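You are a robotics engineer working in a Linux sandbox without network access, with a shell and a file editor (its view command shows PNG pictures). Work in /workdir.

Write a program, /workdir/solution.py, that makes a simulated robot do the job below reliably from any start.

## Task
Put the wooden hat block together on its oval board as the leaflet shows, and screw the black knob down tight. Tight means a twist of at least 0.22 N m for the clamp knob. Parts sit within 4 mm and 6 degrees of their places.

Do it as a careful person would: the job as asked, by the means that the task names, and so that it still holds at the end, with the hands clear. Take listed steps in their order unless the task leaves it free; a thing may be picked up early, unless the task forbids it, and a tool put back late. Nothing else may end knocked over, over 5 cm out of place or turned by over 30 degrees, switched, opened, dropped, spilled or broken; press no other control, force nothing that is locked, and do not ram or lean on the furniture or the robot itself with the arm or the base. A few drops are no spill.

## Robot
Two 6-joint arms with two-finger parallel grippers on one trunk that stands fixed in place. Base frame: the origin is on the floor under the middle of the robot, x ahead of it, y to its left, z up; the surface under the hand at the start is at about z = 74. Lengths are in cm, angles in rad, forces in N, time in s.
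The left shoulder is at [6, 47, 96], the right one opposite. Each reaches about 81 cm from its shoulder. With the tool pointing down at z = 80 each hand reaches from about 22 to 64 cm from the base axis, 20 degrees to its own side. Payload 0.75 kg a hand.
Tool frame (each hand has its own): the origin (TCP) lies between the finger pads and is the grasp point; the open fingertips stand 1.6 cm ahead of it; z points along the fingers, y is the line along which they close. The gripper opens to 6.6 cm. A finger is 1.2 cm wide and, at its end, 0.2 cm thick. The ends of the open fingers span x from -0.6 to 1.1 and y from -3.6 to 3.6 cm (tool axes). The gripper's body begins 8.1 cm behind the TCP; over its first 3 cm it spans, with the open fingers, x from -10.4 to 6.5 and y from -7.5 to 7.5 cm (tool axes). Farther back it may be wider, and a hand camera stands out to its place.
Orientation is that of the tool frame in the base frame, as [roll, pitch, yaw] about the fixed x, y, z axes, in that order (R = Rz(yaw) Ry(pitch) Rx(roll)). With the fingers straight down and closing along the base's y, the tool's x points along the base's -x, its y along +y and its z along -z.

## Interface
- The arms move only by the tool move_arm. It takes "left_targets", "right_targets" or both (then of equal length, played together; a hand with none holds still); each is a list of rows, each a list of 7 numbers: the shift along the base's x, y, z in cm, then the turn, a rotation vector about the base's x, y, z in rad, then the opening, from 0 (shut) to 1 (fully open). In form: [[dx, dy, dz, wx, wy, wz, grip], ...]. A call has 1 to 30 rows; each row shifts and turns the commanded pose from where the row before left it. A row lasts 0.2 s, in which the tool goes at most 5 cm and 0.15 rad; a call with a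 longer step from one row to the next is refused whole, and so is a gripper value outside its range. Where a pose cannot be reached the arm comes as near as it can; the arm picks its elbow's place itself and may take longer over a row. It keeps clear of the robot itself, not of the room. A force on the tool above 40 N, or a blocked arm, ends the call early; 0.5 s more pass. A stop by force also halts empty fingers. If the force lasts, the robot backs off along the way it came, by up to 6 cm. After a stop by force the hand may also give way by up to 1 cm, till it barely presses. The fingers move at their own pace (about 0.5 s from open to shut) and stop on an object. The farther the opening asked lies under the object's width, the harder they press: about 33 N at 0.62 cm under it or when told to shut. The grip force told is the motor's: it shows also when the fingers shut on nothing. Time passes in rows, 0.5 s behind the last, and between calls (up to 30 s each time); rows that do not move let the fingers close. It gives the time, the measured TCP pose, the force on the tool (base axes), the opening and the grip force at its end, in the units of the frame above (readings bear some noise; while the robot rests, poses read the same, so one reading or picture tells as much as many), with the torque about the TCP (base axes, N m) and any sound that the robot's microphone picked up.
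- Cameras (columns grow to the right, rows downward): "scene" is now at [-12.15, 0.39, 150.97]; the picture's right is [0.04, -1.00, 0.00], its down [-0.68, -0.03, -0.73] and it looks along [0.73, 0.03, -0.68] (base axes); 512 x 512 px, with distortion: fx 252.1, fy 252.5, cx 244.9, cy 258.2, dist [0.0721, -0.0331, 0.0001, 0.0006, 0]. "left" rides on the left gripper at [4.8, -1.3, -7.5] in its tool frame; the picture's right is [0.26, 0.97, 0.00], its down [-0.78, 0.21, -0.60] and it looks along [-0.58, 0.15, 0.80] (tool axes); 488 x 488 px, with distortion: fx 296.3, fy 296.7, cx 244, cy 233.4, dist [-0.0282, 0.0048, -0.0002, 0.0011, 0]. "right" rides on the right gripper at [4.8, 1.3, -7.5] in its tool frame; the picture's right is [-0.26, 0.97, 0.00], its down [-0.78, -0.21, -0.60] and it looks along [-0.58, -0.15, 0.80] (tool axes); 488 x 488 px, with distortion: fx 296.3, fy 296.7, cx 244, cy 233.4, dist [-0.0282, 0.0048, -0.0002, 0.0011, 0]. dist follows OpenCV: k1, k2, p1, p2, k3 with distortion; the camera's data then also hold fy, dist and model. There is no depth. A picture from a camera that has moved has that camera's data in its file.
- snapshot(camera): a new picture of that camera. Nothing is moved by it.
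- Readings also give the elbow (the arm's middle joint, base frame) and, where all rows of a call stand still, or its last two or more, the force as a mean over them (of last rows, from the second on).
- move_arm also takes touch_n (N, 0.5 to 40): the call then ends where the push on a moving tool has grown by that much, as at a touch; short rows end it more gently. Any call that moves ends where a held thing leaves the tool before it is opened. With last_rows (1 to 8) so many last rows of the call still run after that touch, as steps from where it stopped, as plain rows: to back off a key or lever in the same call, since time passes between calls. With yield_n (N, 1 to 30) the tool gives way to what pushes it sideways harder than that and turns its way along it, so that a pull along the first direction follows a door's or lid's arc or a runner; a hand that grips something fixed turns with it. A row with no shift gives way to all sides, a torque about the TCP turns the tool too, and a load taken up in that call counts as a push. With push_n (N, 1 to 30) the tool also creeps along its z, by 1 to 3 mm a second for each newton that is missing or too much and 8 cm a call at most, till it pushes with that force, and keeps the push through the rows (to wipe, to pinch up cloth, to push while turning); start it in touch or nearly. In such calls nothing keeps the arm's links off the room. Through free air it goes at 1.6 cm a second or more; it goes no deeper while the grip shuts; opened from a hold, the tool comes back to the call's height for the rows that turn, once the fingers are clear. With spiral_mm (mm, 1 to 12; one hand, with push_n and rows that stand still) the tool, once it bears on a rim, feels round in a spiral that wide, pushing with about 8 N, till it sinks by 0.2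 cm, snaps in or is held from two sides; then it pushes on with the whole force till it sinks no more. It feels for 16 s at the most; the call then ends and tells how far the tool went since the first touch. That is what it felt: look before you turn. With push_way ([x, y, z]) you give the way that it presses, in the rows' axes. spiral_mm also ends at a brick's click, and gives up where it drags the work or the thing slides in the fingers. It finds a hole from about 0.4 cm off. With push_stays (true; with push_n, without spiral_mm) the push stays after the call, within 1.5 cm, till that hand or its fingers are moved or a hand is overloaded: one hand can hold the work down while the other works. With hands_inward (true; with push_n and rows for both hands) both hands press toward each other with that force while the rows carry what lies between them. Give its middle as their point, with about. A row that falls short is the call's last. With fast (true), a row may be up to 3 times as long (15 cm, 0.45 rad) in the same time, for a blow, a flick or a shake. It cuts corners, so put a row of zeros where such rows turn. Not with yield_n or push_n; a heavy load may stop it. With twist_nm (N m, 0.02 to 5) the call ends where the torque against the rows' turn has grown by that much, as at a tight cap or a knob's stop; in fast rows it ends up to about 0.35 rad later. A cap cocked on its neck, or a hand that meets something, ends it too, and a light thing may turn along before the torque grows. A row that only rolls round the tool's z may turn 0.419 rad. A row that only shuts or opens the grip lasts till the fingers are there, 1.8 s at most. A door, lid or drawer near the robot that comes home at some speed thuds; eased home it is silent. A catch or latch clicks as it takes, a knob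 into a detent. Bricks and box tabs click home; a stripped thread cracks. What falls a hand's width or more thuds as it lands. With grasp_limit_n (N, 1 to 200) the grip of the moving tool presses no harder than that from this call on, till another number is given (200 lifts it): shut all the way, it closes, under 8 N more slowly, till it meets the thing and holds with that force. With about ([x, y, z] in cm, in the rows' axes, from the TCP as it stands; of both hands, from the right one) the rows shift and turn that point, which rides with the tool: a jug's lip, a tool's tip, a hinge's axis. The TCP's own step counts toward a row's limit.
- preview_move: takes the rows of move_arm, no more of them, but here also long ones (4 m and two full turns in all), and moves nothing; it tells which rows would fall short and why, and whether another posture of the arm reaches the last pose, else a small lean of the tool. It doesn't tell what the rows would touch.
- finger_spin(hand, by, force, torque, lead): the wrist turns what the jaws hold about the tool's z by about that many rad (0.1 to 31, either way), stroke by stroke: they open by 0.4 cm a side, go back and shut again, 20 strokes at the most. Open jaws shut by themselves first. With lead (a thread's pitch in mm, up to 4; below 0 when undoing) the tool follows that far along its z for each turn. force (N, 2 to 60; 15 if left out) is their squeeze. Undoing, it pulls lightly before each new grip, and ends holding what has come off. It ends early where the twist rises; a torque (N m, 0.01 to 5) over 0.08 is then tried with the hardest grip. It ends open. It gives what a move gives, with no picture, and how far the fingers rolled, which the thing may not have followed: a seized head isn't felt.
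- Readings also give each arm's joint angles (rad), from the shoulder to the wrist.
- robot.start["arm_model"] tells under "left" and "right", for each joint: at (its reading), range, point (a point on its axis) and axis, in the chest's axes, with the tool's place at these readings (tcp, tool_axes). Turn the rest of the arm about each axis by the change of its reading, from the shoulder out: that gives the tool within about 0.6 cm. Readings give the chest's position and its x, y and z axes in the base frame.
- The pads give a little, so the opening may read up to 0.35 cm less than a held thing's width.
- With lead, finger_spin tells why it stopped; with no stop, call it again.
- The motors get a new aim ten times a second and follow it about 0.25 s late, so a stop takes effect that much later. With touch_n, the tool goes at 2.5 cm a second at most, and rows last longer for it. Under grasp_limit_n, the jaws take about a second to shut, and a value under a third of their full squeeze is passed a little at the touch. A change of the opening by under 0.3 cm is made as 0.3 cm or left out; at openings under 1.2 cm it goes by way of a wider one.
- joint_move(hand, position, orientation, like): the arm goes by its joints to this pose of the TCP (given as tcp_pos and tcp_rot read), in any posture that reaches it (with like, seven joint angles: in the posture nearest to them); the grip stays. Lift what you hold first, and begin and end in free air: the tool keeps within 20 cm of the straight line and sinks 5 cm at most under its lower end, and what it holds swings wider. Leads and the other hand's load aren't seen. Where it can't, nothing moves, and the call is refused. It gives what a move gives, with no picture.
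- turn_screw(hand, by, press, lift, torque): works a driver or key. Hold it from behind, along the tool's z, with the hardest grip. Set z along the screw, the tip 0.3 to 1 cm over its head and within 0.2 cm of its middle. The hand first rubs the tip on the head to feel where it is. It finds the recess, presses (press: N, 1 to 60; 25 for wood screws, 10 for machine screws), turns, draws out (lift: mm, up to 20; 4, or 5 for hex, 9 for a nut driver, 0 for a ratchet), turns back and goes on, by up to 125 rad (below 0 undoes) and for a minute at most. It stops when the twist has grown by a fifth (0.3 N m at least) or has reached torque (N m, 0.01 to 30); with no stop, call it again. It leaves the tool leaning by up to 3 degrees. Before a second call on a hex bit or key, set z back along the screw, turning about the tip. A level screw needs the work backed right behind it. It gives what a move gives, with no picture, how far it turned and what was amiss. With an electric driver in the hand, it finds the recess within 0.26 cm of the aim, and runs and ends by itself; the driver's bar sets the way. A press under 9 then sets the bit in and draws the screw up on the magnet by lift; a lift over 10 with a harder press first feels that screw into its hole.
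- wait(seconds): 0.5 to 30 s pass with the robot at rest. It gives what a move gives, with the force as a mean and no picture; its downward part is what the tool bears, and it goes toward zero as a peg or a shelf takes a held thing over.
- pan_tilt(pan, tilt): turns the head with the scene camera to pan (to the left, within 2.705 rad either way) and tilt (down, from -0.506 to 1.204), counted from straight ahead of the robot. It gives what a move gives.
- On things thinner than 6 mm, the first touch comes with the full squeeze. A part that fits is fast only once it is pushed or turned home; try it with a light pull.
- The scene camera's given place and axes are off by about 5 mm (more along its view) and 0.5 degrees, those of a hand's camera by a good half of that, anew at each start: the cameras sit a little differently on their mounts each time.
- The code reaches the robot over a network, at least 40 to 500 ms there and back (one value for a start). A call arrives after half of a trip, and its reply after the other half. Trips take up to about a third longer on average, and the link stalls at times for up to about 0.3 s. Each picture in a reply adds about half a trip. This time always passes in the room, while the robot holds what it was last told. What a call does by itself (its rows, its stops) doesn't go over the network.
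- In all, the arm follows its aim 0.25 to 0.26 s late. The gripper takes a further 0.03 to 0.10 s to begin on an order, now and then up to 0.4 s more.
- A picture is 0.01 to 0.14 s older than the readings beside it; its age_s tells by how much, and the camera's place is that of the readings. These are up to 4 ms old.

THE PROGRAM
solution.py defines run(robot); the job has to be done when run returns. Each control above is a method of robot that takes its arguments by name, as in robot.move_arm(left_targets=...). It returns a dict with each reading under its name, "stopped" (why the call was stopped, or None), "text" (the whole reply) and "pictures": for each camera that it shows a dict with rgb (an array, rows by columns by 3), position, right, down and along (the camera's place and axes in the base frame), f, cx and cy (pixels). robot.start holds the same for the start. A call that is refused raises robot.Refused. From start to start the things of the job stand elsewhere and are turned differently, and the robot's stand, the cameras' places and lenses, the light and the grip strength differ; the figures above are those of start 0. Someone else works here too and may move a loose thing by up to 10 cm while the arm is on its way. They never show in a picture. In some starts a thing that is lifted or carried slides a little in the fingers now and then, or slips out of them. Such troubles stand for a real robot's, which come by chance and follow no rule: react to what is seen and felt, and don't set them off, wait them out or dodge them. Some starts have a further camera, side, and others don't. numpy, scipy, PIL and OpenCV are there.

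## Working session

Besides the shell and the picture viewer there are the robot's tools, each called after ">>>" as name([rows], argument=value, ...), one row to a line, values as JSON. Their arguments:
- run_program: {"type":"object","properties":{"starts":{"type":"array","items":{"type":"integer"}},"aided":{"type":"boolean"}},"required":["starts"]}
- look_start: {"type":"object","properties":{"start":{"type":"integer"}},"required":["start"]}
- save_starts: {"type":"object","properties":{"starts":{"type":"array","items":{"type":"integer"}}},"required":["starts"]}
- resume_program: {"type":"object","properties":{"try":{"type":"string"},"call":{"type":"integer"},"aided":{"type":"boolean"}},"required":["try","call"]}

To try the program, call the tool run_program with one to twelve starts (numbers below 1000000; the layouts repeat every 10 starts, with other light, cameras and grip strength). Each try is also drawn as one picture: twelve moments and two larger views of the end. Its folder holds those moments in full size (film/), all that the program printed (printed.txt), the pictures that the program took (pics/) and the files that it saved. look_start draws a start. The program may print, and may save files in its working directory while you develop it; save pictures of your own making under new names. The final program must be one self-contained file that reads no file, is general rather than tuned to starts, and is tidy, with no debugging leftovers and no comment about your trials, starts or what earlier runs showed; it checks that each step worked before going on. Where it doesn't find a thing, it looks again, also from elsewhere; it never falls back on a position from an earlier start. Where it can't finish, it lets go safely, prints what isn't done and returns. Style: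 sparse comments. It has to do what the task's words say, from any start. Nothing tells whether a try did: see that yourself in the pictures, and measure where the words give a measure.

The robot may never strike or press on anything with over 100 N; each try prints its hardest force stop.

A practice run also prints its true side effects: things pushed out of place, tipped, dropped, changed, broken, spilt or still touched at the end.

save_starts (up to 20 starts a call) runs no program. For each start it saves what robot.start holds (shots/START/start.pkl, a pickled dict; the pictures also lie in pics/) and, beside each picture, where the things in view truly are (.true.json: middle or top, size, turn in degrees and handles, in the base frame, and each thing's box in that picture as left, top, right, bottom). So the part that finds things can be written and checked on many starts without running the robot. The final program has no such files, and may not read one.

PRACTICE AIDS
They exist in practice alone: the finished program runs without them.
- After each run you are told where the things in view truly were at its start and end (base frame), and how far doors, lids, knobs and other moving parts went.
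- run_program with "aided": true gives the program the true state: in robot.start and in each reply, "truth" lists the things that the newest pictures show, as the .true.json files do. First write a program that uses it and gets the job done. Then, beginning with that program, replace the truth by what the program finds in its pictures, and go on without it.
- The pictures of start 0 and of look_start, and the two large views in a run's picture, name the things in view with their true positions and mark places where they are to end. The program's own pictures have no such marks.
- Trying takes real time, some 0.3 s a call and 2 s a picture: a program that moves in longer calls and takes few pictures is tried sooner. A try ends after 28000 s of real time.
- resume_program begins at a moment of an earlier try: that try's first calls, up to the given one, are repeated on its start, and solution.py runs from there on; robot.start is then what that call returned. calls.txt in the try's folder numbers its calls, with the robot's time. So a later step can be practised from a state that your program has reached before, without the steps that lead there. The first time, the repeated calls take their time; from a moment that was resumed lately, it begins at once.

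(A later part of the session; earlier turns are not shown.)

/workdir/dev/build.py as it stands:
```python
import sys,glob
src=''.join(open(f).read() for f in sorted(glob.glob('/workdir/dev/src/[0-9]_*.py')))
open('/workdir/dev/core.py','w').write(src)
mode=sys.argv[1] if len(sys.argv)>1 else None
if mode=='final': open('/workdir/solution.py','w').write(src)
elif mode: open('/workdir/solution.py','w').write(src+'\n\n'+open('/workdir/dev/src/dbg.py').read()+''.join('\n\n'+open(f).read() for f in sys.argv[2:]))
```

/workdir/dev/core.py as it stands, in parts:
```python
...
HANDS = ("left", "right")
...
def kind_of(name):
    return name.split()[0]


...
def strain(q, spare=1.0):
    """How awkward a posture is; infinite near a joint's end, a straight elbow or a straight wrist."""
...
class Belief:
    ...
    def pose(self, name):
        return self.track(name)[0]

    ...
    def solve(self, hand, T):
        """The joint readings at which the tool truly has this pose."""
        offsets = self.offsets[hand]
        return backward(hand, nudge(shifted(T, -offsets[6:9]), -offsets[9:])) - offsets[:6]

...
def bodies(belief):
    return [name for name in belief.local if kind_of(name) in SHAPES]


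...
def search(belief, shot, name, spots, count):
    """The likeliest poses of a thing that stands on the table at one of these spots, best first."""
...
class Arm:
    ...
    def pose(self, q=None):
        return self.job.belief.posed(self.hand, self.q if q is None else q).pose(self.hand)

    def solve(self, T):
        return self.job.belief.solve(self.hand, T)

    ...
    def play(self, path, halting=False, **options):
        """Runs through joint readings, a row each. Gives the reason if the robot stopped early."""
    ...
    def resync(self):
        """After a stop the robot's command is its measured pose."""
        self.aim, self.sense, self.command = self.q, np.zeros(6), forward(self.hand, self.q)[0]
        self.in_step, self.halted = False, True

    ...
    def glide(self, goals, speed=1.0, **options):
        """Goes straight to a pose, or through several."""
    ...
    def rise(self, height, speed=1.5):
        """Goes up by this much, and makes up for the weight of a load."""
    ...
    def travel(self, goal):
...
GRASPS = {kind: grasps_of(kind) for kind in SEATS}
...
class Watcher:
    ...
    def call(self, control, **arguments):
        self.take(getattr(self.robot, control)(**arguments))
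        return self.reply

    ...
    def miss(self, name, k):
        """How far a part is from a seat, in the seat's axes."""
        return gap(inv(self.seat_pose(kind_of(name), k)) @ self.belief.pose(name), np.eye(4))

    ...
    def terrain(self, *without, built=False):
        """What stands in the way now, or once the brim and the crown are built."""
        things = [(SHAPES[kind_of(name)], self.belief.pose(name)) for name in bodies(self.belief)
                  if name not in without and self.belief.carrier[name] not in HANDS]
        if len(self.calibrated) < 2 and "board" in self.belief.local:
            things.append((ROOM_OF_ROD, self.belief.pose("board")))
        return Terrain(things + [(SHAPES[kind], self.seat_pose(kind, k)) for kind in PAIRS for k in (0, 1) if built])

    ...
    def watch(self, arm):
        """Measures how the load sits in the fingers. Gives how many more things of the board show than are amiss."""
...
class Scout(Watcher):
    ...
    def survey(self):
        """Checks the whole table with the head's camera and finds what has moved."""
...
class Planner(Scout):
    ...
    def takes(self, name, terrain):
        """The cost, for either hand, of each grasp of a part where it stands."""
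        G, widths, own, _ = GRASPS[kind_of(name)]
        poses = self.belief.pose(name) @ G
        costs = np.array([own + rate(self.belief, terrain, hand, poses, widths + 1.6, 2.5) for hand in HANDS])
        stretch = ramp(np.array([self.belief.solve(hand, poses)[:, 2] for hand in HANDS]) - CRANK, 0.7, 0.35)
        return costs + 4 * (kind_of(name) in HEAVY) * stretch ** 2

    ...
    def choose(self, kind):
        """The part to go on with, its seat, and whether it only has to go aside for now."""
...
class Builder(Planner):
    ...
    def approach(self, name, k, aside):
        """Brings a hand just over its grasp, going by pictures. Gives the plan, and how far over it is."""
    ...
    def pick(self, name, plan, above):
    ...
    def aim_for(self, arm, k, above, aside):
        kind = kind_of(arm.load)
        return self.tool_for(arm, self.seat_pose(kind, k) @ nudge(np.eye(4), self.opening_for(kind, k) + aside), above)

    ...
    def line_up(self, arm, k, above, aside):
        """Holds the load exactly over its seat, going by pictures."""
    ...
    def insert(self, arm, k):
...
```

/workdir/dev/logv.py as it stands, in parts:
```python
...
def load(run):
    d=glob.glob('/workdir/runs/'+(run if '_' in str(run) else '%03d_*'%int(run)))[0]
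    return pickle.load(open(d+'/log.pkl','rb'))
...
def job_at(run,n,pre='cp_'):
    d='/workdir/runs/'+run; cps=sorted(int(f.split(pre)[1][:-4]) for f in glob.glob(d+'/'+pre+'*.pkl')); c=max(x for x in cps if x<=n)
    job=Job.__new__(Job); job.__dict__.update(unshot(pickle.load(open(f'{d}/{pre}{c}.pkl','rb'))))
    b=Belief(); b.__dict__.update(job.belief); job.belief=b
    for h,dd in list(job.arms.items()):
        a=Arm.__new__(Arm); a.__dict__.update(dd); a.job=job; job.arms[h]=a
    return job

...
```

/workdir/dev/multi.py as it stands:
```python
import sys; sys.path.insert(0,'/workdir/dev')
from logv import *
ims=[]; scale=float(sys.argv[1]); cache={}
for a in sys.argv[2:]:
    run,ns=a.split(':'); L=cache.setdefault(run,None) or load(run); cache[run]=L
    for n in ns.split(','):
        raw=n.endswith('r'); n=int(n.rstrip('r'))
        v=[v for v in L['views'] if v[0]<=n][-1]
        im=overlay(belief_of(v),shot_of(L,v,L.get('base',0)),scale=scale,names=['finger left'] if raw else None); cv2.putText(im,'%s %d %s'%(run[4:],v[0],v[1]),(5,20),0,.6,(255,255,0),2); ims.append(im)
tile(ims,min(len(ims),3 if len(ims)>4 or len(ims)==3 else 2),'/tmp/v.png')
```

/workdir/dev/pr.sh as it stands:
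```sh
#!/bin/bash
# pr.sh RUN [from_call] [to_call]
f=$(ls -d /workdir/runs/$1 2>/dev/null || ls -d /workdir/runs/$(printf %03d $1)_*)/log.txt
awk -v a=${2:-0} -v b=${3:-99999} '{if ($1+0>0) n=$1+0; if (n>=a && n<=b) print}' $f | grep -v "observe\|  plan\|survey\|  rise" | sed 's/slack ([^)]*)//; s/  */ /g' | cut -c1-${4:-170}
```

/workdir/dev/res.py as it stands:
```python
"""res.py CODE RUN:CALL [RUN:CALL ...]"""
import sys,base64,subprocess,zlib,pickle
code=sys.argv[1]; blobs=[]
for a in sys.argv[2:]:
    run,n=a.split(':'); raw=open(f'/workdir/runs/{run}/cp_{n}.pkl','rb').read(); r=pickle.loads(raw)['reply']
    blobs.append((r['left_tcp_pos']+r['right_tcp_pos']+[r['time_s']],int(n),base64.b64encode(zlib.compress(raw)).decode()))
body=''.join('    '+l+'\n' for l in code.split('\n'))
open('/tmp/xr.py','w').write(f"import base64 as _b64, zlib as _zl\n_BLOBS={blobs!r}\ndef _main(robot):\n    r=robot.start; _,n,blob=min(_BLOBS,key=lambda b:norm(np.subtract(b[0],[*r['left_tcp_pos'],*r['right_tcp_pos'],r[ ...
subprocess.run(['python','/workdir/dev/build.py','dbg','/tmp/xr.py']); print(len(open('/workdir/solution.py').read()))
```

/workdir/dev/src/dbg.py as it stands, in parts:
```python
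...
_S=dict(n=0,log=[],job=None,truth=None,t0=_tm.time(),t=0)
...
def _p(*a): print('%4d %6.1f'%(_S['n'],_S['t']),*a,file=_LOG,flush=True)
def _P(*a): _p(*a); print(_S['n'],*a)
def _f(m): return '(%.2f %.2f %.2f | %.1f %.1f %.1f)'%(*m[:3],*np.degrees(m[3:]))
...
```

View /tmp/v.png

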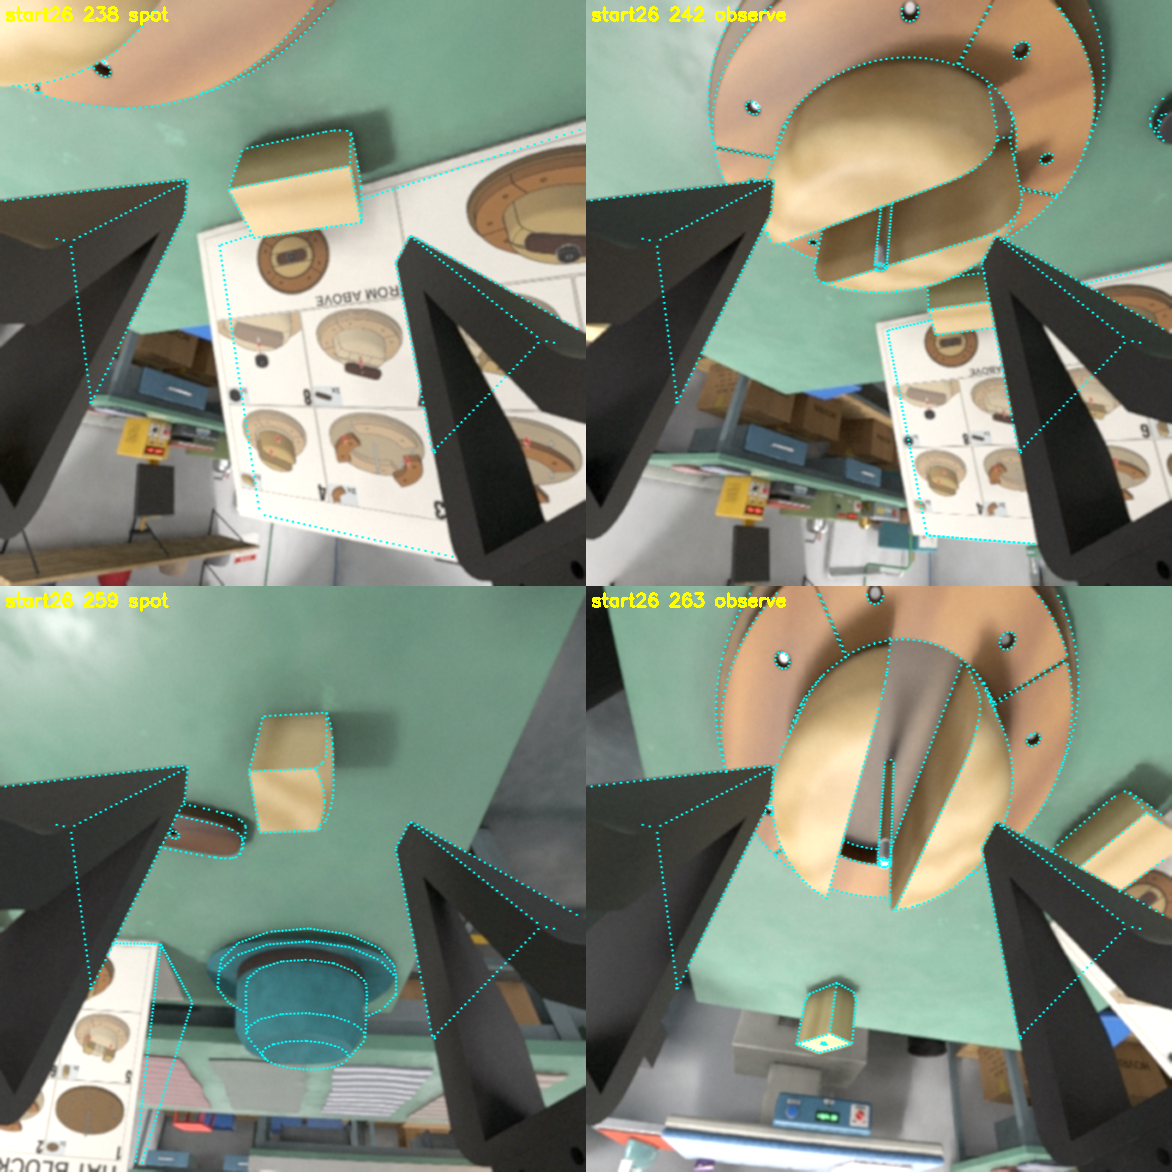

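```bash
cd /workdir/dev; cat > /tmp/t1.py <<'E'
import sys; sys.path.insert(0,'/workdir/dev')
from logv import *
for run,n,name in (('036_start26',242,'end 2'),('036_start27',216,None)):
    job=job_at(run,n); name=name or list(job.dropped)[0]
    print(run,name,{k:job.belief.pose(k)[:3,3].round(1) for k in ('board','leaflet')},np.degrees(np.arctan2(*job.belief.pose('leaflet')[[1,0],0])),np.degrees(np.arctan2(*job.belief.pose('board')[[1,0],0])))
    T=job.belief.pose(name); print(T.round(2))
    G,w,own,sq=GRASPS[kind_of(name)]
    for wo in ((name,),(name,'leaflet'),tuple(bodies(job.belief))):
        t=job.takes(name,job.terrain(*wo)); print(wo[:2],np.isfinite(t).sum(1),t.min(1))
    print([ (h,np.isfinite(strain(job.belief.solve(h,T@G))).sum()) for h in HANDS])
E
python /tmp/t1.py; python - <<'E'
import json,glob
for s in (0,):
    for f in glob.glob('/workdir/shots/%d/pics/*scene*.true.json'%s):
        d=json.load(open(f))
        for t in (d if isinstance(d,list) else d.get('things',d)):
            if 'leaf' in str(t.get('name')) or 'table' in str(t.get('name')): print(t)
E
```

```text
036_start26 end 2 {'board': array([44.3,  7.8, 74.2]), 'leaflet': array([82.1, 12. , 74. ])} -87.99999999999999 89.14854151696473
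[[ 0.14 -0.96  0.24 65.17]
 [-0.09  0.23  0.97  1.94]
 [-0.99 -0.16 -0.05 76.87]
 [ 0.    0.    0.    1.  ]]
('end 2',) [0 0] [inf inf]
('end 2', 'leaflet') [0 0] [inf inf]
('finger left', 'thumb left') [0 0] [inf inf]
[('left', np.int64(0)), ('right', np.int64(0))]
036_start27 side 1 {'board': array([48.6, -3.3, 74.2]), 'leaflet': array([79.1,  4.5, 74. ])} -92.00000000000004 -3.1853403489961387
[[ 0.2   0.32 -0.93 68.24]
 [-0.94  0.34 -0.09  4.77]
 [ 0.28  0.88  0.37 76.75]
 [ 0.    0.    0.    1.  ]]
('side 1',) [0 0] [inf inf]
('side 1', 'leaflet') [0 0] [inf inf]
('finger left', 'thumb left') [0 0] [inf inf]
[('left', np.int64(2)), ('right', np.int64(0))]
```

```bash
cd /workdir/dev; ./pr.sh 036_start27 198 230 190 | grep -v "settle\|grip\|CHECK" | head -40; python multi.py 1.2 036_start27:204,213,216,225
```

```text
 200 480.2 glide (-0.07 0.18 0.18 | 0.2 -0.2 -0.0) F [2.1, -0.4, 2.1]
 203 484.4 glide (-0.25 0.08 -0.42 | -0.1 0.9 -0.3) F [2.0, 1.2, -2.8]
 204 484.4 held side 1 w 4.42 in hand (-0.95 0.04 1.76 | -2.2 3.1 -1.4) 0 miss 
 207 496.2 NOTE move_arm stopped in row 29 (right hand): the held thing left the tool; the commanded pose is now the measured []
 207 496.2 TROUBLE ('the crown side piece left the fingers',) ['run', 'work', 'advance', 'step', 'insert', 'travel', 'play'] [('side 1', '(45.5 3.1 83.5 -180)', 0.0)]
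 211 508.3 HUNT side 1
 213 515.1 SPOT side 1 True core [65. 5.4 79.2] tilt 68 yaw -78 T[31.4, 13.3, 78.6] tilt 0 yaw 90.0 T[63.5, 4.3, 78.4] tilt 69 yaw -78.0
 217 528.7 AUDIT () set() long2(0.05 -0.06 -0.00 | -0.1 -0.0 0.6) long1(-0.03 -0.05 0.03 | -0.0 -0.0 0.0) short2(0.05 0.02 0.02 | -0.0 -0.0 0.6) short1(0.00 -0.03 0.02 | -0.0 -0.0 0.2)
 221 540.9 inspect side 2 (32.0 13.3 74.0 90)
 224 546.6 PICK side 2 0 2.21 right at [-1. 0.1 6.1] lean 30 (32.0 13.3 74.0 90) 
 226 553.4 glide (-0.03 0.09 0.15 | -0.1 0.2 0.1) F [0.3, 1.3, 2.5]
 229 557.4 glide (-0.26 -0.50 -1.43 | -2.1 0.8 0.3) F [0.7, 0.5, -7.6]
 230 558.8 glide (0.13 0.11 0.20 | 0.3 -0.4 -0.1) F [7.4, 12.8, -6.0]
```

View /tmp/v.png

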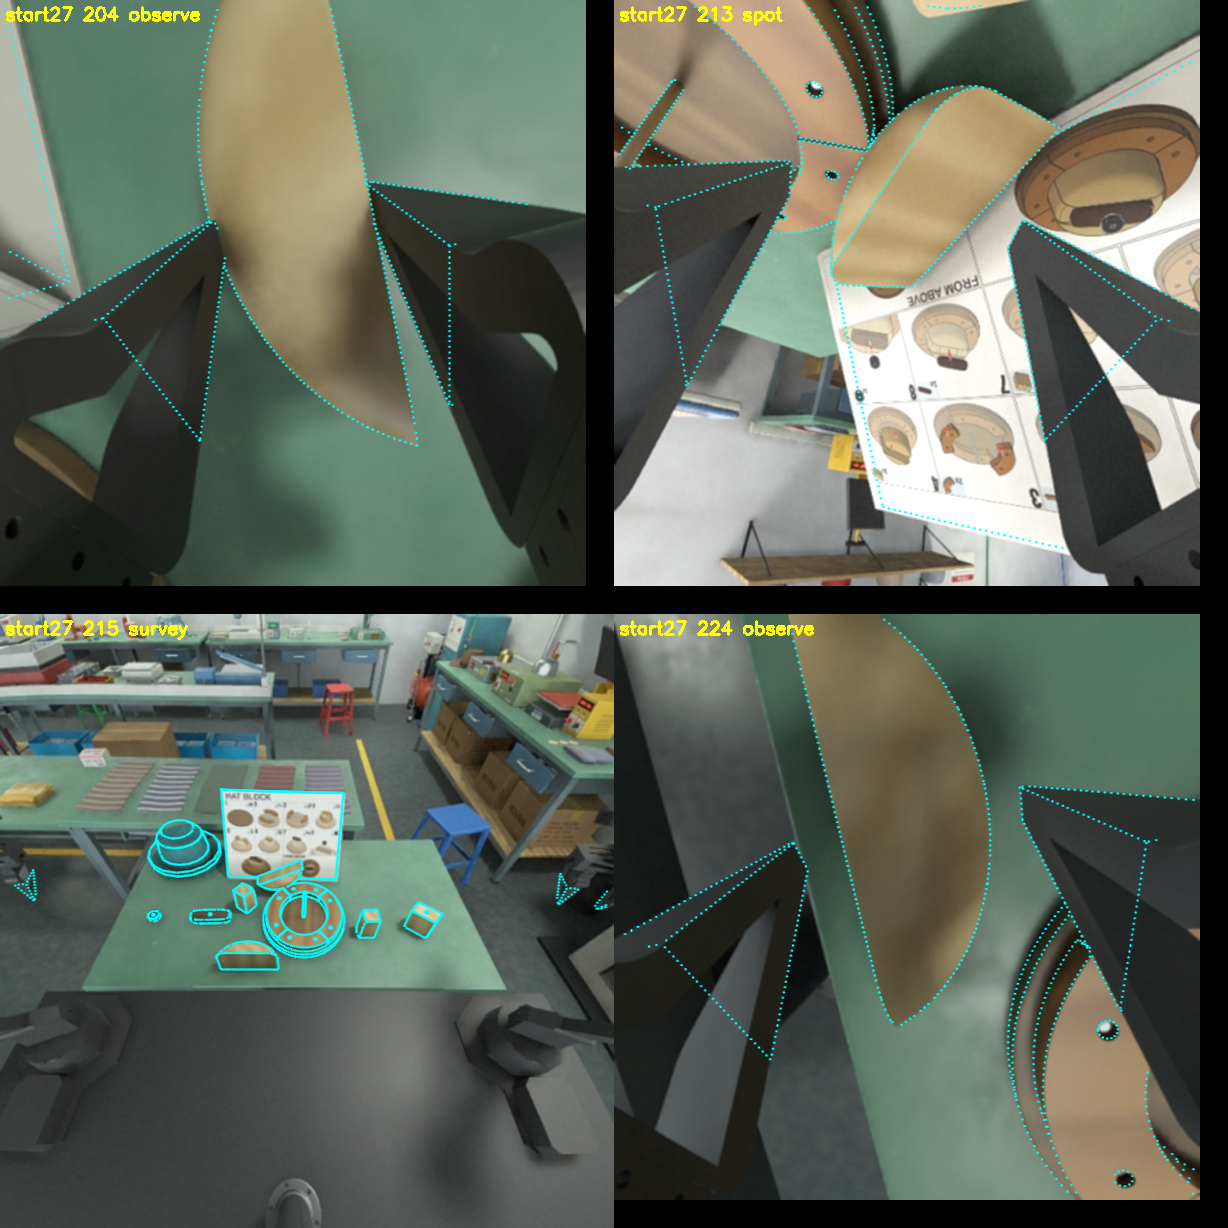

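```bash
cd /workdir/dev; cat > /tmp/t2.py <<'E'
import sys; sys.path.insert(0,'/workdir/dev')
import pickle,glob,re,numpy as np
for d in sorted(glob.glob('/workdir/runs/02[7-9]_*')+glob.glob('/workdir/runs/036_*')):
    txt=open(d+'/log.txt').read().split('\n'); L=pickle.load(open(d+'/log.pkl','rb'))['log']
    picks=[(int(l.split()[0]),l.split()[3],l) for l in txt if ' PICK ' in l]
    for n,kind,l in picks:
        hand='left' if ' left ' in l else 'right'
        ws=[];zs=[];state=0;lost=False
        for c,k,r in L[n+1:n+200]:
            if c!='move_arm' or not isinstance(r,dict) or hand+'_targets' not in k: continue
            g=k[hand+'_targets'][-1][6]
            if g==0: state=1; ws.append(r[hand+'_grip_width']); zs.append(r[hand+'_tcp_pos'][2])
            elif state: break
            if ws and ws[-1]<1: lost=True; break
        if len(ws)>1 and (lost or max(ws)-min(ws)>0.12):
            out=[];
            for w,z in zip(ws,zs):
                if not out or abs(w-out[-1][0])>0.04: out.append((w,round(z)))
            print(d[14:],n,kind,'LOST' if lost else '',len(ws),out[:8], re.search(r'lean \S+',l).group(0))
E
python /tmp/t2.py; grep -h "held" /workdir/runs/036_*/log.txt /workdir/runs/029_*/log.txt | awk '{gsub(/[()]/,""); x=$10; z=$12; p=$15; if (x*x+z*z>0.36 || p*p>36) print $1,$4,$7,$10,$11,$12,$14,$15,$16}' | head -50
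```

```text
027_start4 314 short LOST 3 [(4.64, 77), (0.0, 83)] lean 0
029_start2 211 short LOST 2 [(4.64, 77), (0.0, 79)] lean 5
029_start2 291 side LOST 3 [(4.96, 81), (0.0, 87)] lean 30
029_start4 314 centre LOST 3 [(4.76, 82), (0.0, 90)] lean 25
029_start7 32 long LOST 2 [(4.66, 77), (0.0, 79)] lean 10
036_start24 286 centre LOST 3 [(4.77, 83), (0.0, 85)] lean 5
036_start25 205 side LOST 4 [(4.94, 81), (0.0, 85)] lean 35
036_start25 378 end  13 [(5.08, 82), (4.76, 94)] lean 20
036_start26 221 end LOST 10 [(5.08, 82), (5.17, 94), (0.0, 95)] lean -30
036_start26 249 end LOST 2 [(5.08, 82), (0.0, 84)] lean 0
036_start27 197 side LOST 6 [(4.9, 81), (4.42, 83), (4.2, 84), (0.0, 93)] lean 35
036_start28 211 side LOST 14 [(5.01, 82), (0.0, 88)] lean 20
036_start29 117 short LOST 2 [(4.64, 76), (0.0, 78)] lean -40
036_start29 482 end  30 [(5.08, 82), (4.84, 87)] lean 20
439 bar 4.64 -0.26 -0.01 -0.81 0.3 -3.3 0.2
476 bar 4.62 0.37 -0.03 -0.21 1.2 17.4 -0.3
381 bar 4.62 -0.27 0.02 -0.18 -0.4 -12.9 0.2
317 centre 4.79 -0.12 0.01 0.59 -0.1 -0.5 0.2
395 end 4.76 -0.98 0.09 0.37 -5.9 -8.0 5.7
204 side 4.42 -0.95 0.04 1.76 -2.2 3.1 -1.4
458 end 4.72 -0.35 0.01 0.56 0.0 -0.7 -0.2
527 end 4.84 -0.62 -0.03 0.72 2.6 -2.6 -0.9
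601 centre 4.77 0.01 0.03 0.61 -0.2 0.5 -0.3
109 long 4.67 -0.01 0.01 0.67 -0.5 0.1 -0.3
```

```bash
cd /workdir/dev; for s in 14 18 20 21 22 23 24 25 28 29; do echo "== $s $(tail -1 /workdir/runs/036_start$s/printed.txt)"; grep "TROUBLE\|SPREAD\|PUSH\|NOTE" /workdir/runs/036_start$s/log.txt | tr -s ' ' | cut -c1-130; done
```

```text
== 14 925 END t 1794 real 2540 cpu 201
 418 832.9 TROUBLE ('the clamp knob does not go in',) ['<module>', 'run', 'run', 'work', 'advance', 'step', 'insert'] [('knob 1', 
 493 989.7 TROUBLE ('the clamp knob does not go in',) ['<module>', 'run', 'run', 'work', 'advance', 'step', 'insert'] [('knob 1', 
 575 1158.7 TROUBLE ('the clamp knob does not go in',) ['<module>', 'run', 'run', 'work', 'advance', 'step', 'insert'] [('knob 1',
== 18 725 END t 1358 real 1897 cpu 116
 13 35.4 NOTE move_arm ["left hand out of reach, approached as far as the arm can: row 14 (row 14: the arm would meet the robot's 
 198 396.0 NOTE move_arm stopped in row 5 (right hand): the force on the tool passed its limit at 40 N (the readings are from []
 313 621.9 SPREAD 1.4000000000000001
== 20 723 END t 1484 real 2026 cpu 128
 473 1023.1 TROUBLE ('the crease bar sits oddly in the fingers',) ['run', 'work', 'advance', 'step', 'insert', 'enter', 'watch'] [
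== 21 791 END t 1675 real 2398 cpu 113
 377 860.0 TROUBLE ('the crease bar sits oddly in the fingers',) ['run', 'work', 'advance', 'step', 'insert', 'enter', 'watch'] [(
== 22 640 END t 1251 real 1781 cpu 123
 13 35.7 NOTE move_arm ["left hand out of reach, approached as far as the arm can: row 12 (row 12: the arm would meet the robot's 
== 23 725 END t 1361 real 1824 cpu 109
== 24 620 END t 1241 real 1680 cpu 97
 14 39.5 TROUBLE ("the left hand's camera does not see the board",) ['<module>', 'run', 'run', 'work', 'advance', 'calibrate', 'ci
 291 614.3 NOTE move_arm stopped in row 7 (right hand): the held thing left the tool; the commanded pose is now the measured []
 291 614.3 TROUBLE ('the centre block left the fingers',) ['run', 'work', 'advance', 'step', 'insert', 'travel', 'play'] [('centre
== 25 836 END t 1631 real 2143 cpu 131
 210 431.4 NOTE move_arm stopped in row 3 (left hand): the held thing left the tool; the commanded pose is now the measured o []
 210 431.4 TROUBLE ('the crown side piece left the fingers',) ['work', 'advance', 'step', 'pick', 'rise', 'glide', 'play'] [('side
 237 485.8 NOTE move_arm stopped in row 2 (left hand): the force on the tool passed its limit at 40 N (the readings are from []
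 391 777.5 TROUBLE ('the crown end piece sits oddly in the fingers',) ['work', 'advance', 'step', 'insert', 'enter', 'line_up', 'w
== 28 798 END t 1856 real 2395 cpu 177
 180 442.3 NOTE move_arm stopped in row 5 (right hand): the force on the tool passed its limit at 40 N (the readings are from []
 227 542.9 NOTE move_arm stopped in row 13 (left hand): the held thing left the tool; the commanded pose is now the measured []
 227 542.9 TROUBLE ('the crown side piece left the fingers',) ['run', 'work', 'advance', 'step', 'insert', 'travel', 'play'] [('si
 289 736.0 TROUBLE ('a crown side piece is nowhere to be seen',) ['_run_code', '<module>', 'run', 'run', 'work', 'advance', 'hunt'
 486 1203.5 PUSH centre 1
 499 1247.2 PUSH centre 1
== 29 1010 END t 1986 real 2717 cpu 180
 120 276.9 NOTE move_arm stopped in row 5 (right hand): the held thing left the tool; the commanded pose is now the measured []
 120 276.9 TROUBLE ('the short brim piece left the fingers',) ['work', 'advance', 'step', 'pick', 'rise', 'glide', 'play'] [('shor
 144 329.8 TROUBLE ('the board is not where it was',) ['<module>', 'run', 'run', 'work', 'advance', 'step', 'insert'] [('short 1',
 240 511.4 TROUBLE ('the short brim piece does not go in',) ['<module>', 'run', 'run', 'work', 'advance', 'step', 'insert'] [('sho
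 535 1111.0 SPREAD 1.4000000000000001
 684 1397.6 TROUBLE ('the crease bar does not go in',) ['<module>', 'run', 'run', 'work', 'advance', 'step', 'insert'] [('bar 1', 
```

```bash
cd /workdir/dev; ./pr.sh 036_start14 372 420 150 | grep -v "settle\|grip\|CHECK" | head -42; python multi.py 1.2 036_start14:385,392,400,416
```

```text
 372 745.0 glide (0.25 -0.35 0.82 | -0.8 -0.3 0.4) F [3.7, -3.1, 11.4]
 373 745.0 held knob 1 w 3.50 in hand (-0.03 -0.02 0.01 | 0.3 -0.8 0.4) 9 miss (-0.43 -0.14 1.29 | -0.9 0.5 0.2)
 374 747.0 glide (-0.15 0.10 -0.64 | 0.6 0.5 0.0) F [1.0, -0.6, -5.6]
 375 747.0 held knob 1 w 3.50 in hand (-0.01 0.00 -0.02 | 0.1 -0.7 -0.1) 9 miss (-0.24 -0.17 2.48 | -1.2 -0.8 0.6)
 379 757.1 held knob 1 w 3.50 in hand (-0.00 0.00 -0.01 | 0.1 -0.3 -0.0) 9 miss (0.13 -0.17 2.86 | -0.3 -0.1 -0.1)
 383 767.4 held knob 1 w 3.48 in hand (-0.01 0.00 0.00 | -0.1 -0.4 -0.0) 9 miss (0.22 -0.12 2.66 | -0.2 -0.5 -0.1)
 386 774.3 held knob 1 w 3.48 in hand (-0.01 0.00 -0.01 | 0.0 -0.3 -0.0) 9 miss (0.06 -0.08 2.83 | -0.2 0.0 0.1)
 387 777.1 glide (0.01 -0.24 0.76 | -0.5 -0.0 0.1) F [1.5, -0.1, 11.3]
 388 777.1 held knob 1 w 3.48 in hand (-0.02 -0.01 0.01 | 0.5 -0.6 0.1) 9 miss (-0.07 0.01 1.24 | -0.5 0.3 0.3)
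 389 781.5 glide (0.02 0.15 -0.42 | 0.9 0.5 0.2) F [0.2, -0.2, -4.6]
 390 781.5 held knob 1 w 3.48 in hand (-0.00 -0.00 0.00 | -0.1 -0.2 -0.1) 9 miss (-0.16 -0.25 2.69 | -0.6 -0.7 0.9)
 392 785.2 held knob 1 w 3.48 in hand (0.01 -0.00 -0.02 | 0.1 -0.0 0.3) 9 miss (-0.11 -0.15 2.78 | -0.2 0.2 -0.0)
 394 788.8 held knob 1 w 3.48 in hand (-0.00 0.00 0.00 | -0.2 -0.0 -0.0) 9 miss (-0.03 -0.11 2.59 | 0.0 -0.3 -0.2)
 396 792.5 held knob 1 w 3.48 in hand (0.00 0.00 0.01 | -0.2 0.1 -0.1) 9 miss (-0.14 -0.02 2.72 | 0.1 0.0 -0.1)
 397 795.3 glide (0.24 -0.23 0.86 | -1.0 -0.0 0.3) F [3.4, -2.2, 10.4]
 398 795.3 held knob 1 w 3.48 in hand (-0.00 -0.01 0.00 | 0.2 0.0 0.3) 9 miss (-0.47 -0.15 1.37 | 0.1 1.3 0.3)
 399 797.4 glide (-0.14 0.03 -0.49 | 0.5 0.5 -0.1) F [1.3, -0.7, -3.9]
 400 797.4 held knob 1 w 3.48 in hand (0.01 0.01 -0.01 | -0.1 0.0 0.0) 9 miss (-0.34 -0.16 2.67 | 0.2 0.6 0.1)
 402 801.0 held knob 1 w 3.48 in hand (-0.01 -0.00 0.01 | 0.1 -0.2 0.0) 9 miss (-0.07 -0.22 3.03 | -0.2 0.2 -0.1)
 403 803.9 glide (0.22 -0.17 0.83 | -0.6 -0.2 0.2) F [0.1, 1.9, 6.6]
 404 803.9 held knob 1 w 3.48 in hand (-0.00 -0.01 -0.01 | 0.4 -0.1 0.0) 9 miss (-0.26 -0.31 1.36 | -0.3 0.8 0.3)
 405 805.9 glide (0.08 -0.03 -0.15 | 0.3 0.3 0.0) F [7.5, -6.9, -0.9]
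 406 805.9 held knob 1 w 3.48 in hand (0.00 0.01 -0.00 | -0.4 0.1 0.1) 9 miss (-0.31 -0.48 2.98 | 0.0 0.5 0.2)
 409 815.1 held knob 1 w 3.46 in hand (0.01 0.00 -0.02 | 0.3 0.0 0.2) 9 miss (-0.07 -0.00 2.70 | -0.4 0.3 0.0)
 411 818.7 held knob 1 w 3.46 in hand (0.01 -0.01 0.01 | 0.0 0.3 0.4) 9 miss (-0.02 -0.01 2.77 | -0.2 0.4 -0.2)
 414 825.5 held knob 1 w 3.46 in hand (0.01 -0.01 0.00 | 0.2 0.3 0.2) 9 miss (-0.08 0.01 2.93 | -0.2 0.8 -0.4)
 415 828.4 glide (0.19 -0.10 0.92 | -0.9 -0.4 -0.1) F [-3.0, 3.5, 7.7]
 416 828.4 held knob 1 w 3.46 in hand (-0.00 -0.00 -0.01 | -0.1 -0.2 0.3) 9 miss (-0.20 -0.09 1.40 | -0.1 0.9 -0.1)
 417 832.9 glide (-0.05 0.17 -0.48 | 0.8 0.3 -0.0) F [0.7, -1.1, -4.2]
 418 832.9 held knob 1 w 3.46 in hand (0.00 0.01 0.01 | -0.1 0.1 -0.2) 9 miss (0.01 -0.29 2.63 | -0.3 0.1 -0.0)
 418 832.9 TROUBLE ('the clamp knob does not go in',) ['<module>', 'run', 'run', 'work', 'advance', 'step', 'insert'] [('knob 1', '(45.7 0.2 88.8 120)
 419 834.6 glide (-0.02 0.06 -0.22 | 0.6 0.2 -0.2) F [0.4, -0.7, -4.4]
```

View /tmp/v.png

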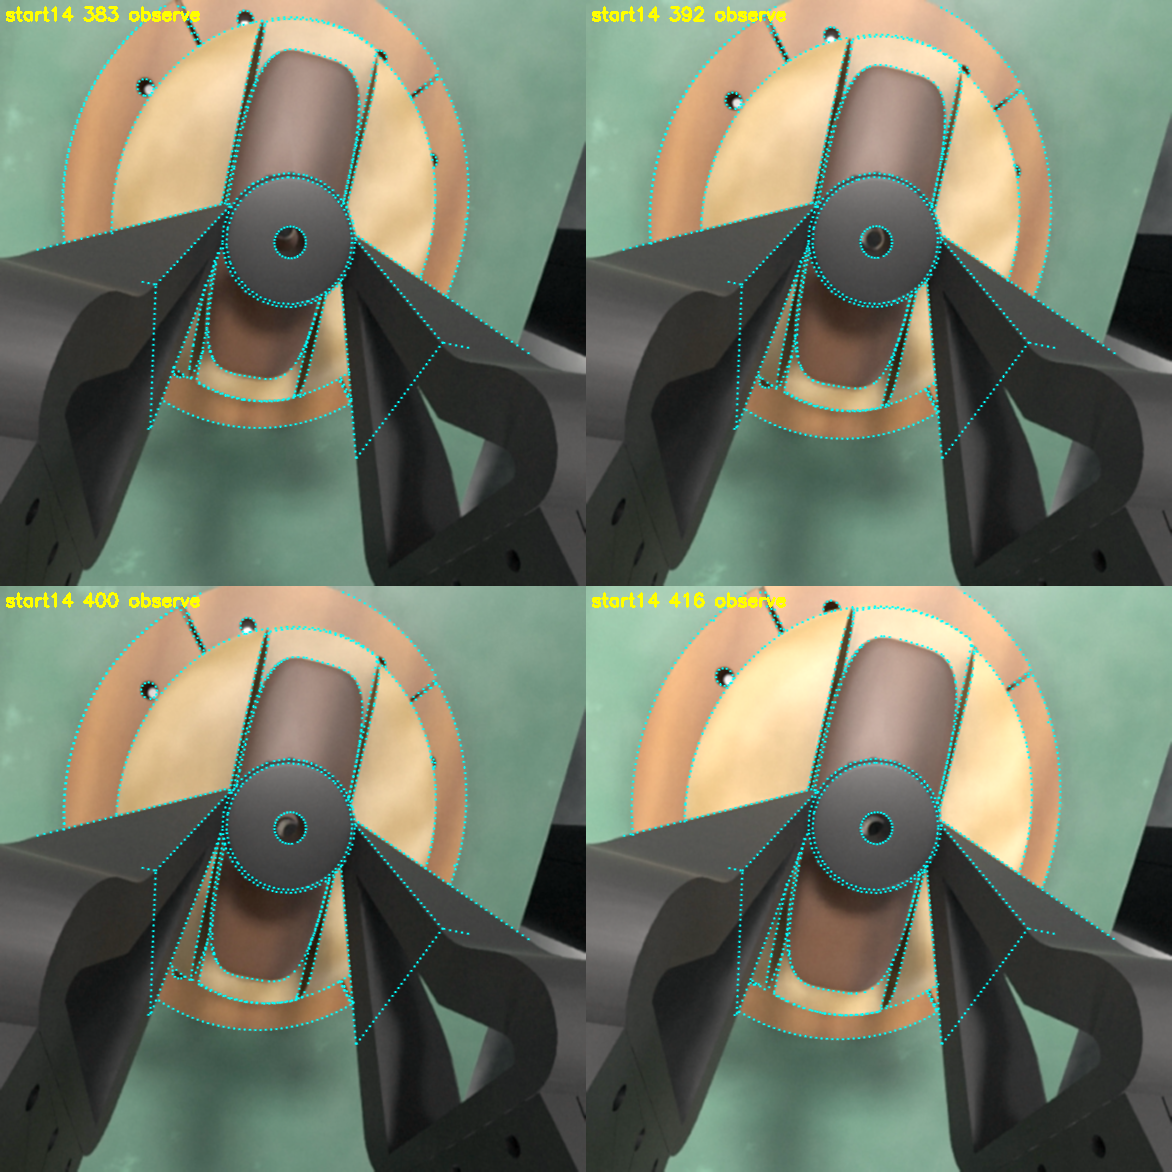

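```bash
cd /workdir/dev; cat > /tmp/t3.py <<'E'
import glob,re,collections,sys
ENTRY = dict(long=1.6, short=2.2, side=2.2, end=9.2, centre=11.7, bar=3.3, knob=1.65)
out=collections.defaultdict(list)
for d in sorted(sum((glob.glob('/workdir/runs/%s_*'%a) for a in sys.argv[1:]),[])):
    L=open(d+'/log.txt').read().split('\n'); cur=None; prev=''
    for l in L:
        w=l.split()
        if len(w)<4: continue
        if w[2]=='PICK': cur=[w[3],0,int(w[0]),'stop' in l]
        if cur and w[2]=='held' and 'glide' in prev and 'miss (' in l:
            z=float(l.split('miss (')[1].split()[2])
            if ENTRY[cur[0]]-0.6<=z<ENTRY[cur[0]]+0.4: cur[1]+=1
        if cur and (w[2]=='GAUGE' or w[2]=='TROUBLE'):
            if not cur[3]: out[cur[0]].append('%d%s'%(cur[1],'!' if w[2]=='TROUBLE' else '')+('@'+d[-2:] if cur[1]>1 else ''))
            cur=None
        if w[2]!='observe' and w[2]!='rise': prev=l
        if w[2]=='rise': prev=l
for k,v in out.items(): print(k,' '.join(v))
E
python /tmp/t3.py 036; ./pr.sh 036_start14 576 690 150 | grep  "PICK\|glide\|held\|GAUGE" | head -30
```

```text
long 0 0 0 0 0 0 3@21 0 0 0 0 0 0 0 0 0 0 0 0 0 0 0 0 0
short 0 0 0 2@18 1 1 1 0 0 0 0 1 0 0 0 0 0 0 0 0 0 0 0! 0! 3!@29 0 3@29
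side 0 0 0 0 0 0 0 0 0 0 0 0 0 0 0! 0 0 0 0 0! 0 0 0! 0 0 0
end 0 0 0 0 0 0 0 0 2@22 0 0 0 0 0 0 0! 0 0! 0! 0 0 0 0 2@29
centre 0 0 0 0 0 0 0! 1 0 0 0
bar 2@14 0 0! 0 0! 0 0 0 0 0 0 2!@29 0
knob 6!@14 6!@14 6!@14 5@14 1 0 2@21 0 0 2@24 5@25 0 5@29
 576 1160.4 glide (-0.06 0.14 -0.12 | 0.5 0.4 -0.2) F [-0.9, -0.3, -3.8]
 578 1167.0 held knob 1 w 3.43 in hand (0.02 -0.02 -0.02 | 0.2 0.6 0.0) 1 miss 
 581 1177.3 glide (-0.06 0.22 0.31 | 0.5 0.3 0.0) F [-5.9, 3.7, 9.2]
 583 1180.8 glide (-0.15 0.16 -0.36 | 0.6 0.9 -0.2) F [0.5, -0.7, -4.3]
 594 1204.3 PICK knob 1 0 0.49 left at [0. 0. 1.1] lean 15 (46.4 22.5 74.0 -30) 
 595 1206.3 glide (-0.10 0.06 0.14 | 0.0 -0.2 -0.3) F [2.0, -0.4, 2.4]
 597 1209.3 glide (-0.25 0.23 -0.21 | 0.4 0.4 -0.2) F [6.1, -3.8, -4.9]
 598 1209.3 held knob 1 w 3.43 in hand (-0.02 0.03 -0.03 | -0.9 -1.3 -0.3) 0 miss 
 600 1217.3 held knob 1 w 3.43 in hand (-0.00 0.00 -0.02 | 0.5 -0.2 -0.5) 7 miss (0.30 0.07 3.70 | 0.1 -0.7 0.8)
 604 1229.7 held knob 1 w 3.43 in hand (-0.00 -0.01 -0.02 | 0.2 -0.1 -0.6) 7 miss (0.03 0.10 2.65 | 0.1 -0.2 0.5)
 607 1236.9 held knob 1 w 3.43 in hand (-0.01 0.00 -0.00 | 0.0 -0.2 -0.1) 7 miss (0.07 -0.01 2.80 | 0.0 -0.1 0.1)
 608 1241.5 glide (0.23 -0.21 0.93 | -1.2 -0.5 0.2) F [2.9, -2.3, 11.1]
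 609 1241.5 held knob 1 w 3.43 in hand (-0.01 0.01 -0.01 | -0.1 -0.4 -0.1) 7 miss (-0.21 -0.30 1.45 | -0.6 0.8 0.3)
 610 1245.6 glide (-0.07 0.08 -0.14 | -0.0 0.2 0.1) F [0.5, -0.3, -3.3]
 611 1245.6 held knob 1 w 3.43 in hand (-0.01 0.01 -0.00 | -0.2 -0.3 -0.3) 8 miss (-0.07 -0.33 3.00 | -0.2 0.4 0.7)
 613 1251.3 held knob 1 w 3.43 in hand (-0.00 0.01 -0.00 | -0.2 -0.1 -0.1) 7 miss (-0.02 -0.08 2.81 | 0.2 -0.1 -0.0)
 614 1256.2 glide (0.24 -0.29 0.94 | -1.4 -0.5 0.3) F [4.2, -3.3, 11.6]
 615 1256.2 held knob 1 w 3.43 in hand (-0.00 -0.00 0.00 | 0.1 -0.1 -0.1) 8 miss (-0.29 -0.29 1.45 | -0.7 1.2 0.4)
 616 1260.0 glide (-0.01 0.06 -0.06 | 0.0 0.5 -0.1) F [-0.5, -1.1, -3.5]
 617 1260.0 held knob 1 w 3.43 in hand (0.00 0.01 -0.01 | -0.1 -0.2 -0.3) 9 miss (-0.19 -0.35 3.08 | 0.0 0.9 0.5)
 620 1268.8 held knob 1 w 3.43 in hand (-0.00 0.00 -0.00 | 0.0 -0.1 -0.3) 8 miss (0.04 -0.13 3.02 | -0.3 0.0 0.2)
 623 1277.1 held knob 1 w 3.43 in hand (-0.00 0.01 0.01 | -0.1 0.0 -0.3) 7 miss (0.21 -0.06 2.62 | 0.0 -0.3 0.2)
 624 1279.9 glide (0.25 -0.16 0.91 | -0.8 -0.1 0.3) F [2.9, -2.1, 14.2]
 625 1279.9 held knob 1 w 3.43 in hand (-0.00 -0.01 0.00 | 0.2 0.0 0.1) 7 miss (-0.04 -0.31 1.44 | -0.5 0.8 0.3)
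 626 1283.8 glide (-0.20 0.18 -0.60 | 0.6 0.7 -0.2) F [-0.3, -0.1, -4.8]
 627 1283.8 held knob 1 w 3.43 in hand (0.00 -0.00 -0.02 | 0.1 -0.1 -0.2) 7 miss (0.20 -0.18 2.53 | 0.2 -0.0 0.4)
 629 1289.6 held knob 1 w 3.43 in hand (-0.00 -0.00 0.00 | 0.2 -0.1 -0.2) 8 miss (-0.12 -0.09 2.75 | -0.3 -0.1 0.1)
 630 1294.3 glide (0.19 -0.15 0.94 | -0.9 -0.4 0.3) F [3.7, -1.2, 13.6]
 631 1294.3 held knob 1 w 3.43 in hand (-0.00 -0.00 0.01 | 0.1 -0.0 -0.1) 8 miss (-0.29 -0.28 1.44 | -0.6 0.9 0.4)
 632 1298.5 glide (-0.02 0.15 -0.32 | 0.4 0.6 0.2) F [-1.8, 0.8, -3.2]
```

```bash
cd /workdir/dev; cat > /tmp/t4.py <<'E'
import pickle,sys,numpy as np
for run in sys.argv[1:]:
    L=pickle.load(open('/workdir/runs/%s/log.pkl'%run,'rb'))['log']; last=None; o=[]
    for n,(c,k,r) in enumerate(L):
        if isinstance(r,dict) and r.get('truth'):
            b=[t for t in r['truth'] if t['name']=='block board']
            if b:
                p=(*b[0]['centre'][:2],b[0]['yaw'])
                if last is None or np.hypot(p[0]-last[0],p[1]-last[1])>0.25 or abs(p[2]-last[2])>1.5: o.append((n,p)); last=p
    print(run,o)
E
python /tmp/t4.py 036_start{14,18,20,21,22,23,24,25,28,29}; ./pr.sh 036_start14 632 720 150 | grep  "PICK\|glide\|held\|GAUGE\|STROKE\|KNOB\|TURN" | head -24
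```

```text
036_start14 [(0, (45.5, 0.0, -90.0)), (389, (45.3, 0.2, -90.0)), (667, (45.0, 0.5, -91.0)), (692, (44.8, 0.8, -90.0)), (719, (44.6, 1.1, -90.0)), (848, (44.4, 1.4, -90.0)), (914, (44.2, 1.6, -90.0))]
036_start18 [(0, (42.3, 15.1, -91.0))]
036_start20 [(0, (46.6, 10.0, 170.0))]
036_start21 [(0, (45.5, 0.0, -90.0)), (621, (45.2, 0.2, -90.0)), (769, (45.0, 0.4, -91.0))]
036_start22 [(0, (42.1, 6.5, -177.0))]
036_start23 [(0, (48.7, 4.5, -91.0))]
036_start24 [(0, (45.5, 0.0, -90.0)), (9, (39.4, -0.5, -91.0)), (10, (39.1, -0.6, -91.0)), (11, (37.0, -0.8, -91.0))]
036_start25 [(0, (49.6, 6.3, -88.0))]
036_start28 [(0, (42.3, 15.1, -91.0))]
036_start29 [(0, (50.5, 15.0, -90.0))]
 632 1298.5 glide (-0.02 0.15 -0.32 | 0.4 0.6 0.2) F [-1.8, 0.8, -3.2]
 633 1298.5 held knob 1 w 3.43 in hand (-0.00 0.00 -0.01 | -0.0 -0.1 -0.1) 8 miss (-0.09 -0.34 2.80 | -0.0 0.4 0.6)
 635 1304.0 held knob 1 w 3.43 in hand (0.00 0.00 -0.00 | -0.1 -0.0 -0.1) 7 miss (0.02 -0.18 2.62 | -0.1 -0.3 0.1)
 636 1308.8 glide (0.28 -0.25 0.97 | -1.1 -0.4 0.3) F [3.3, -1.9, 15.1]
 637 1308.8 held knob 1 w 3.43 in hand (-0.01 -0.00 0.02 | 0.2 -0.1 -0.2) 7 miss (-0.23 -0.46 1.44 | -0.7 0.8 0.6)
 638 1312.7 glide (0.08 0.13 -0.20 | 0.5 0.5 0.2) F [2.3, -2.5, -1.5]
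 639 1312.7 held knob 1 w 3.43 in hand (0.01 -0.02 -0.02 | 0.4 0.0 -0.1) 8 miss (-0.02 -0.66 2.95 | -0.7 0.3 1.1)
 643 1323.0 held knob 1 w 3.43 in hand (-0.01 0.02 0.02 | -0.2 -0.1 0.2) 8 miss (-0.02 0.02 3.01 | -0.4 0.0 -0.4)
 646 1329.8 held knob 1 w 3.43 in hand (-0.00 -0.00 -0.01 | -0.0 -0.1 -0.1) 8 miss (0.06 -0.01 2.87 | -0.2 -0.0 0.1)
 650 1339.9 held knob 1 w 3.43 in hand (-0.00 0.00 0.01 | -0.1 0.0 0.1) 7 miss (0.06 0.06 2.82 | -0.2 -0.1 -0.1)
 651 1342.7 glide (-0.05 -0.25 0.35 | -0.5 0.2 0.3) F [4.8, -4.5, 8.8]
 652 1342.7 held knob 1 w 3.43 in hand (-0.01 0.02 -0.01 | -0.6 -0.8 -0.2) 7 miss (-0.19 0.13 0.83 | 0.7 -0.5 0.1)
 654 1346.5 glide (0.03 0.18 -0.45 | 0.6 0.4 0.3) F [5.8, -5.6, -2.5]
 655 1346.5 GAUGE knob 1 True (-0.17 0.12 0.84 | 0.1 -0.0 0.1) T(0.00 0.00 0.70 | tilt 0 yaw -154) knob1:0.91/114
 657 1351.7 STROKE left 17 lean 18
 659 1357.8 KNOB est 0.82 [(86.9, -64.0)] [(84.2, -90.0)] (-0.13 0.11 0.82 | 0.1 0.4 0.0)
 662 1366.5 glide (0.18 0.07 -0.17 | -0.1 -0.1 -0.2) F [4.1, -6.0, 0.7]
 668 1374.0 TURN 16 [-0.07 -0.01 -0.01 -0. -0.09] w 3.43 26.3 (-0.58 -0.02 -0.08 | 0.9 0.2 -0.4)
 670 1377.0 glide (-0.01 0.08 0.92 | 0.2 -0.0 0.4) F [-10.4, 10.3, -3.2]
 672 1380.8 KNOB est 0.79 [(86.9, 178.0)] [(84.2, -91.0)] (-0.11 0.12 0.79 | 0.0 0.6 -0.1)
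 674 1386.2 glide (0.02 0.14 -0.01 | -0.2 -0.1 0.0) F [2.0, -4.8, 2.0]
 681 1394.5 TURN 19 [-0.1 -0.05 0.04 0.06 0. 0.02] w 3.43 26.6 (-0.45 -0.08 0.06 | 0.8 0.3 0.5)
 683 1397.8 glide (0.02 0.20 -0.09 | 0.8 0.0 0.5) F [-10.9, 9.9, -2.0]
 685 1401.8 KNOB est 0.74 [(86.9, 55.0)] [(84.2, -91.0)] (-0.11 0.12 0.74 | 0.0 0.8 -0.4)
```

```bash
cd /workdir/dev; ls /workdir/runs/036_start14/cp_* | tr '\n' ' ' | sed 's#/workdir/runs/036_start14/##g'; grep "PICK knob" /workdir/runs/036_start14/log.txt | head -1
cat > /tmp/code.py <<'E'
job.survey()
name,k,aside=job.choose('knob'); plan,above=job.approach(name,k,aside); arm=job.pick(name,plan,above)
arm.travel(job.aim_for(arm,k,3.6,0)); job.watch(arm)
def builtin():
    t=job.reply['time_s']
    r=job.call('move_arm',**{arm.hand+'_targets':[[0,0,0,0,0,0,0]]*2},push_n=6,spiral_mm=6,push_way=[0,0,-1]); arm.resync()
    _p('SPIRAL',round(r['time_s']-t,1),r[arm.hand+'_force'])
def own(aside):
    top=job.miss(name,k)[2]
    for turn in range(4):
        t=(turn+np.arange(1,13)/12)
        d=np.c_[np.cos(2*np.pi*t),np.sin(2*np.pi*t)]*(0.13*t[:,None])
        arm.play([arm.solve(job.aim_for(arm,k,0.7,aside+np.r_[xy,0,0,0,0])) for xy in d])
        _p('RUB',turn,_f(job.miss(name,k)),job.reply[arm.hand+'_force'])
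        if job.miss(name,k)[2]<1.0: break
for mode in ('b','o'):
  for off in ((0,0),(.15,-.1),(-.1,-.2),(-.4,-.1),(.1,.3)):
    aside=np.r_[off,0,0,0,0]
    job.line_up(arm,k,2.75,aside)
    arm.glide(job.aim_for(arm,k,1.0 if mode=='b' else .7,aside),.35); job.watch(arm)
    if job.miss(name,k)[2]>1.05:
        builtin() if mode=='b' else own(aside)
        job.watch(arm)
    _P('RESULT',mode,off,_f(job.miss(name,k)),[t['centre'] for t in _S['truth'] if t['name']=='block board'])
    arm.rise(2.5,.8); job.watch(arm)
E
```

```text
cp_0.pkl cp_106.pkl cp_132.pkl cp_167.pkl cp_198.pkl cp_233.pkl cp_270.pkl cp_28.pkl cp_298.pkl cp_341.pkl cp_345.pkl cp_426.pkl cp_430.pkl cp_501.pkl cp_505.pkl cp_54.pkl cp_583.pkl cp_587.pkl cp_655.pkl cp_79.pkl cp_919.pkl cp_923.pkl  352  703.7 PICK knob 1 1  0.52 left at [0. 0. 1.] lean 20 (42.4 35.4 74.0 -1) 
```

```bash
cd /workdir/dev; python res.py "$(cat /tmp/code.py)" 036_start14:345
```

```text
576628
```

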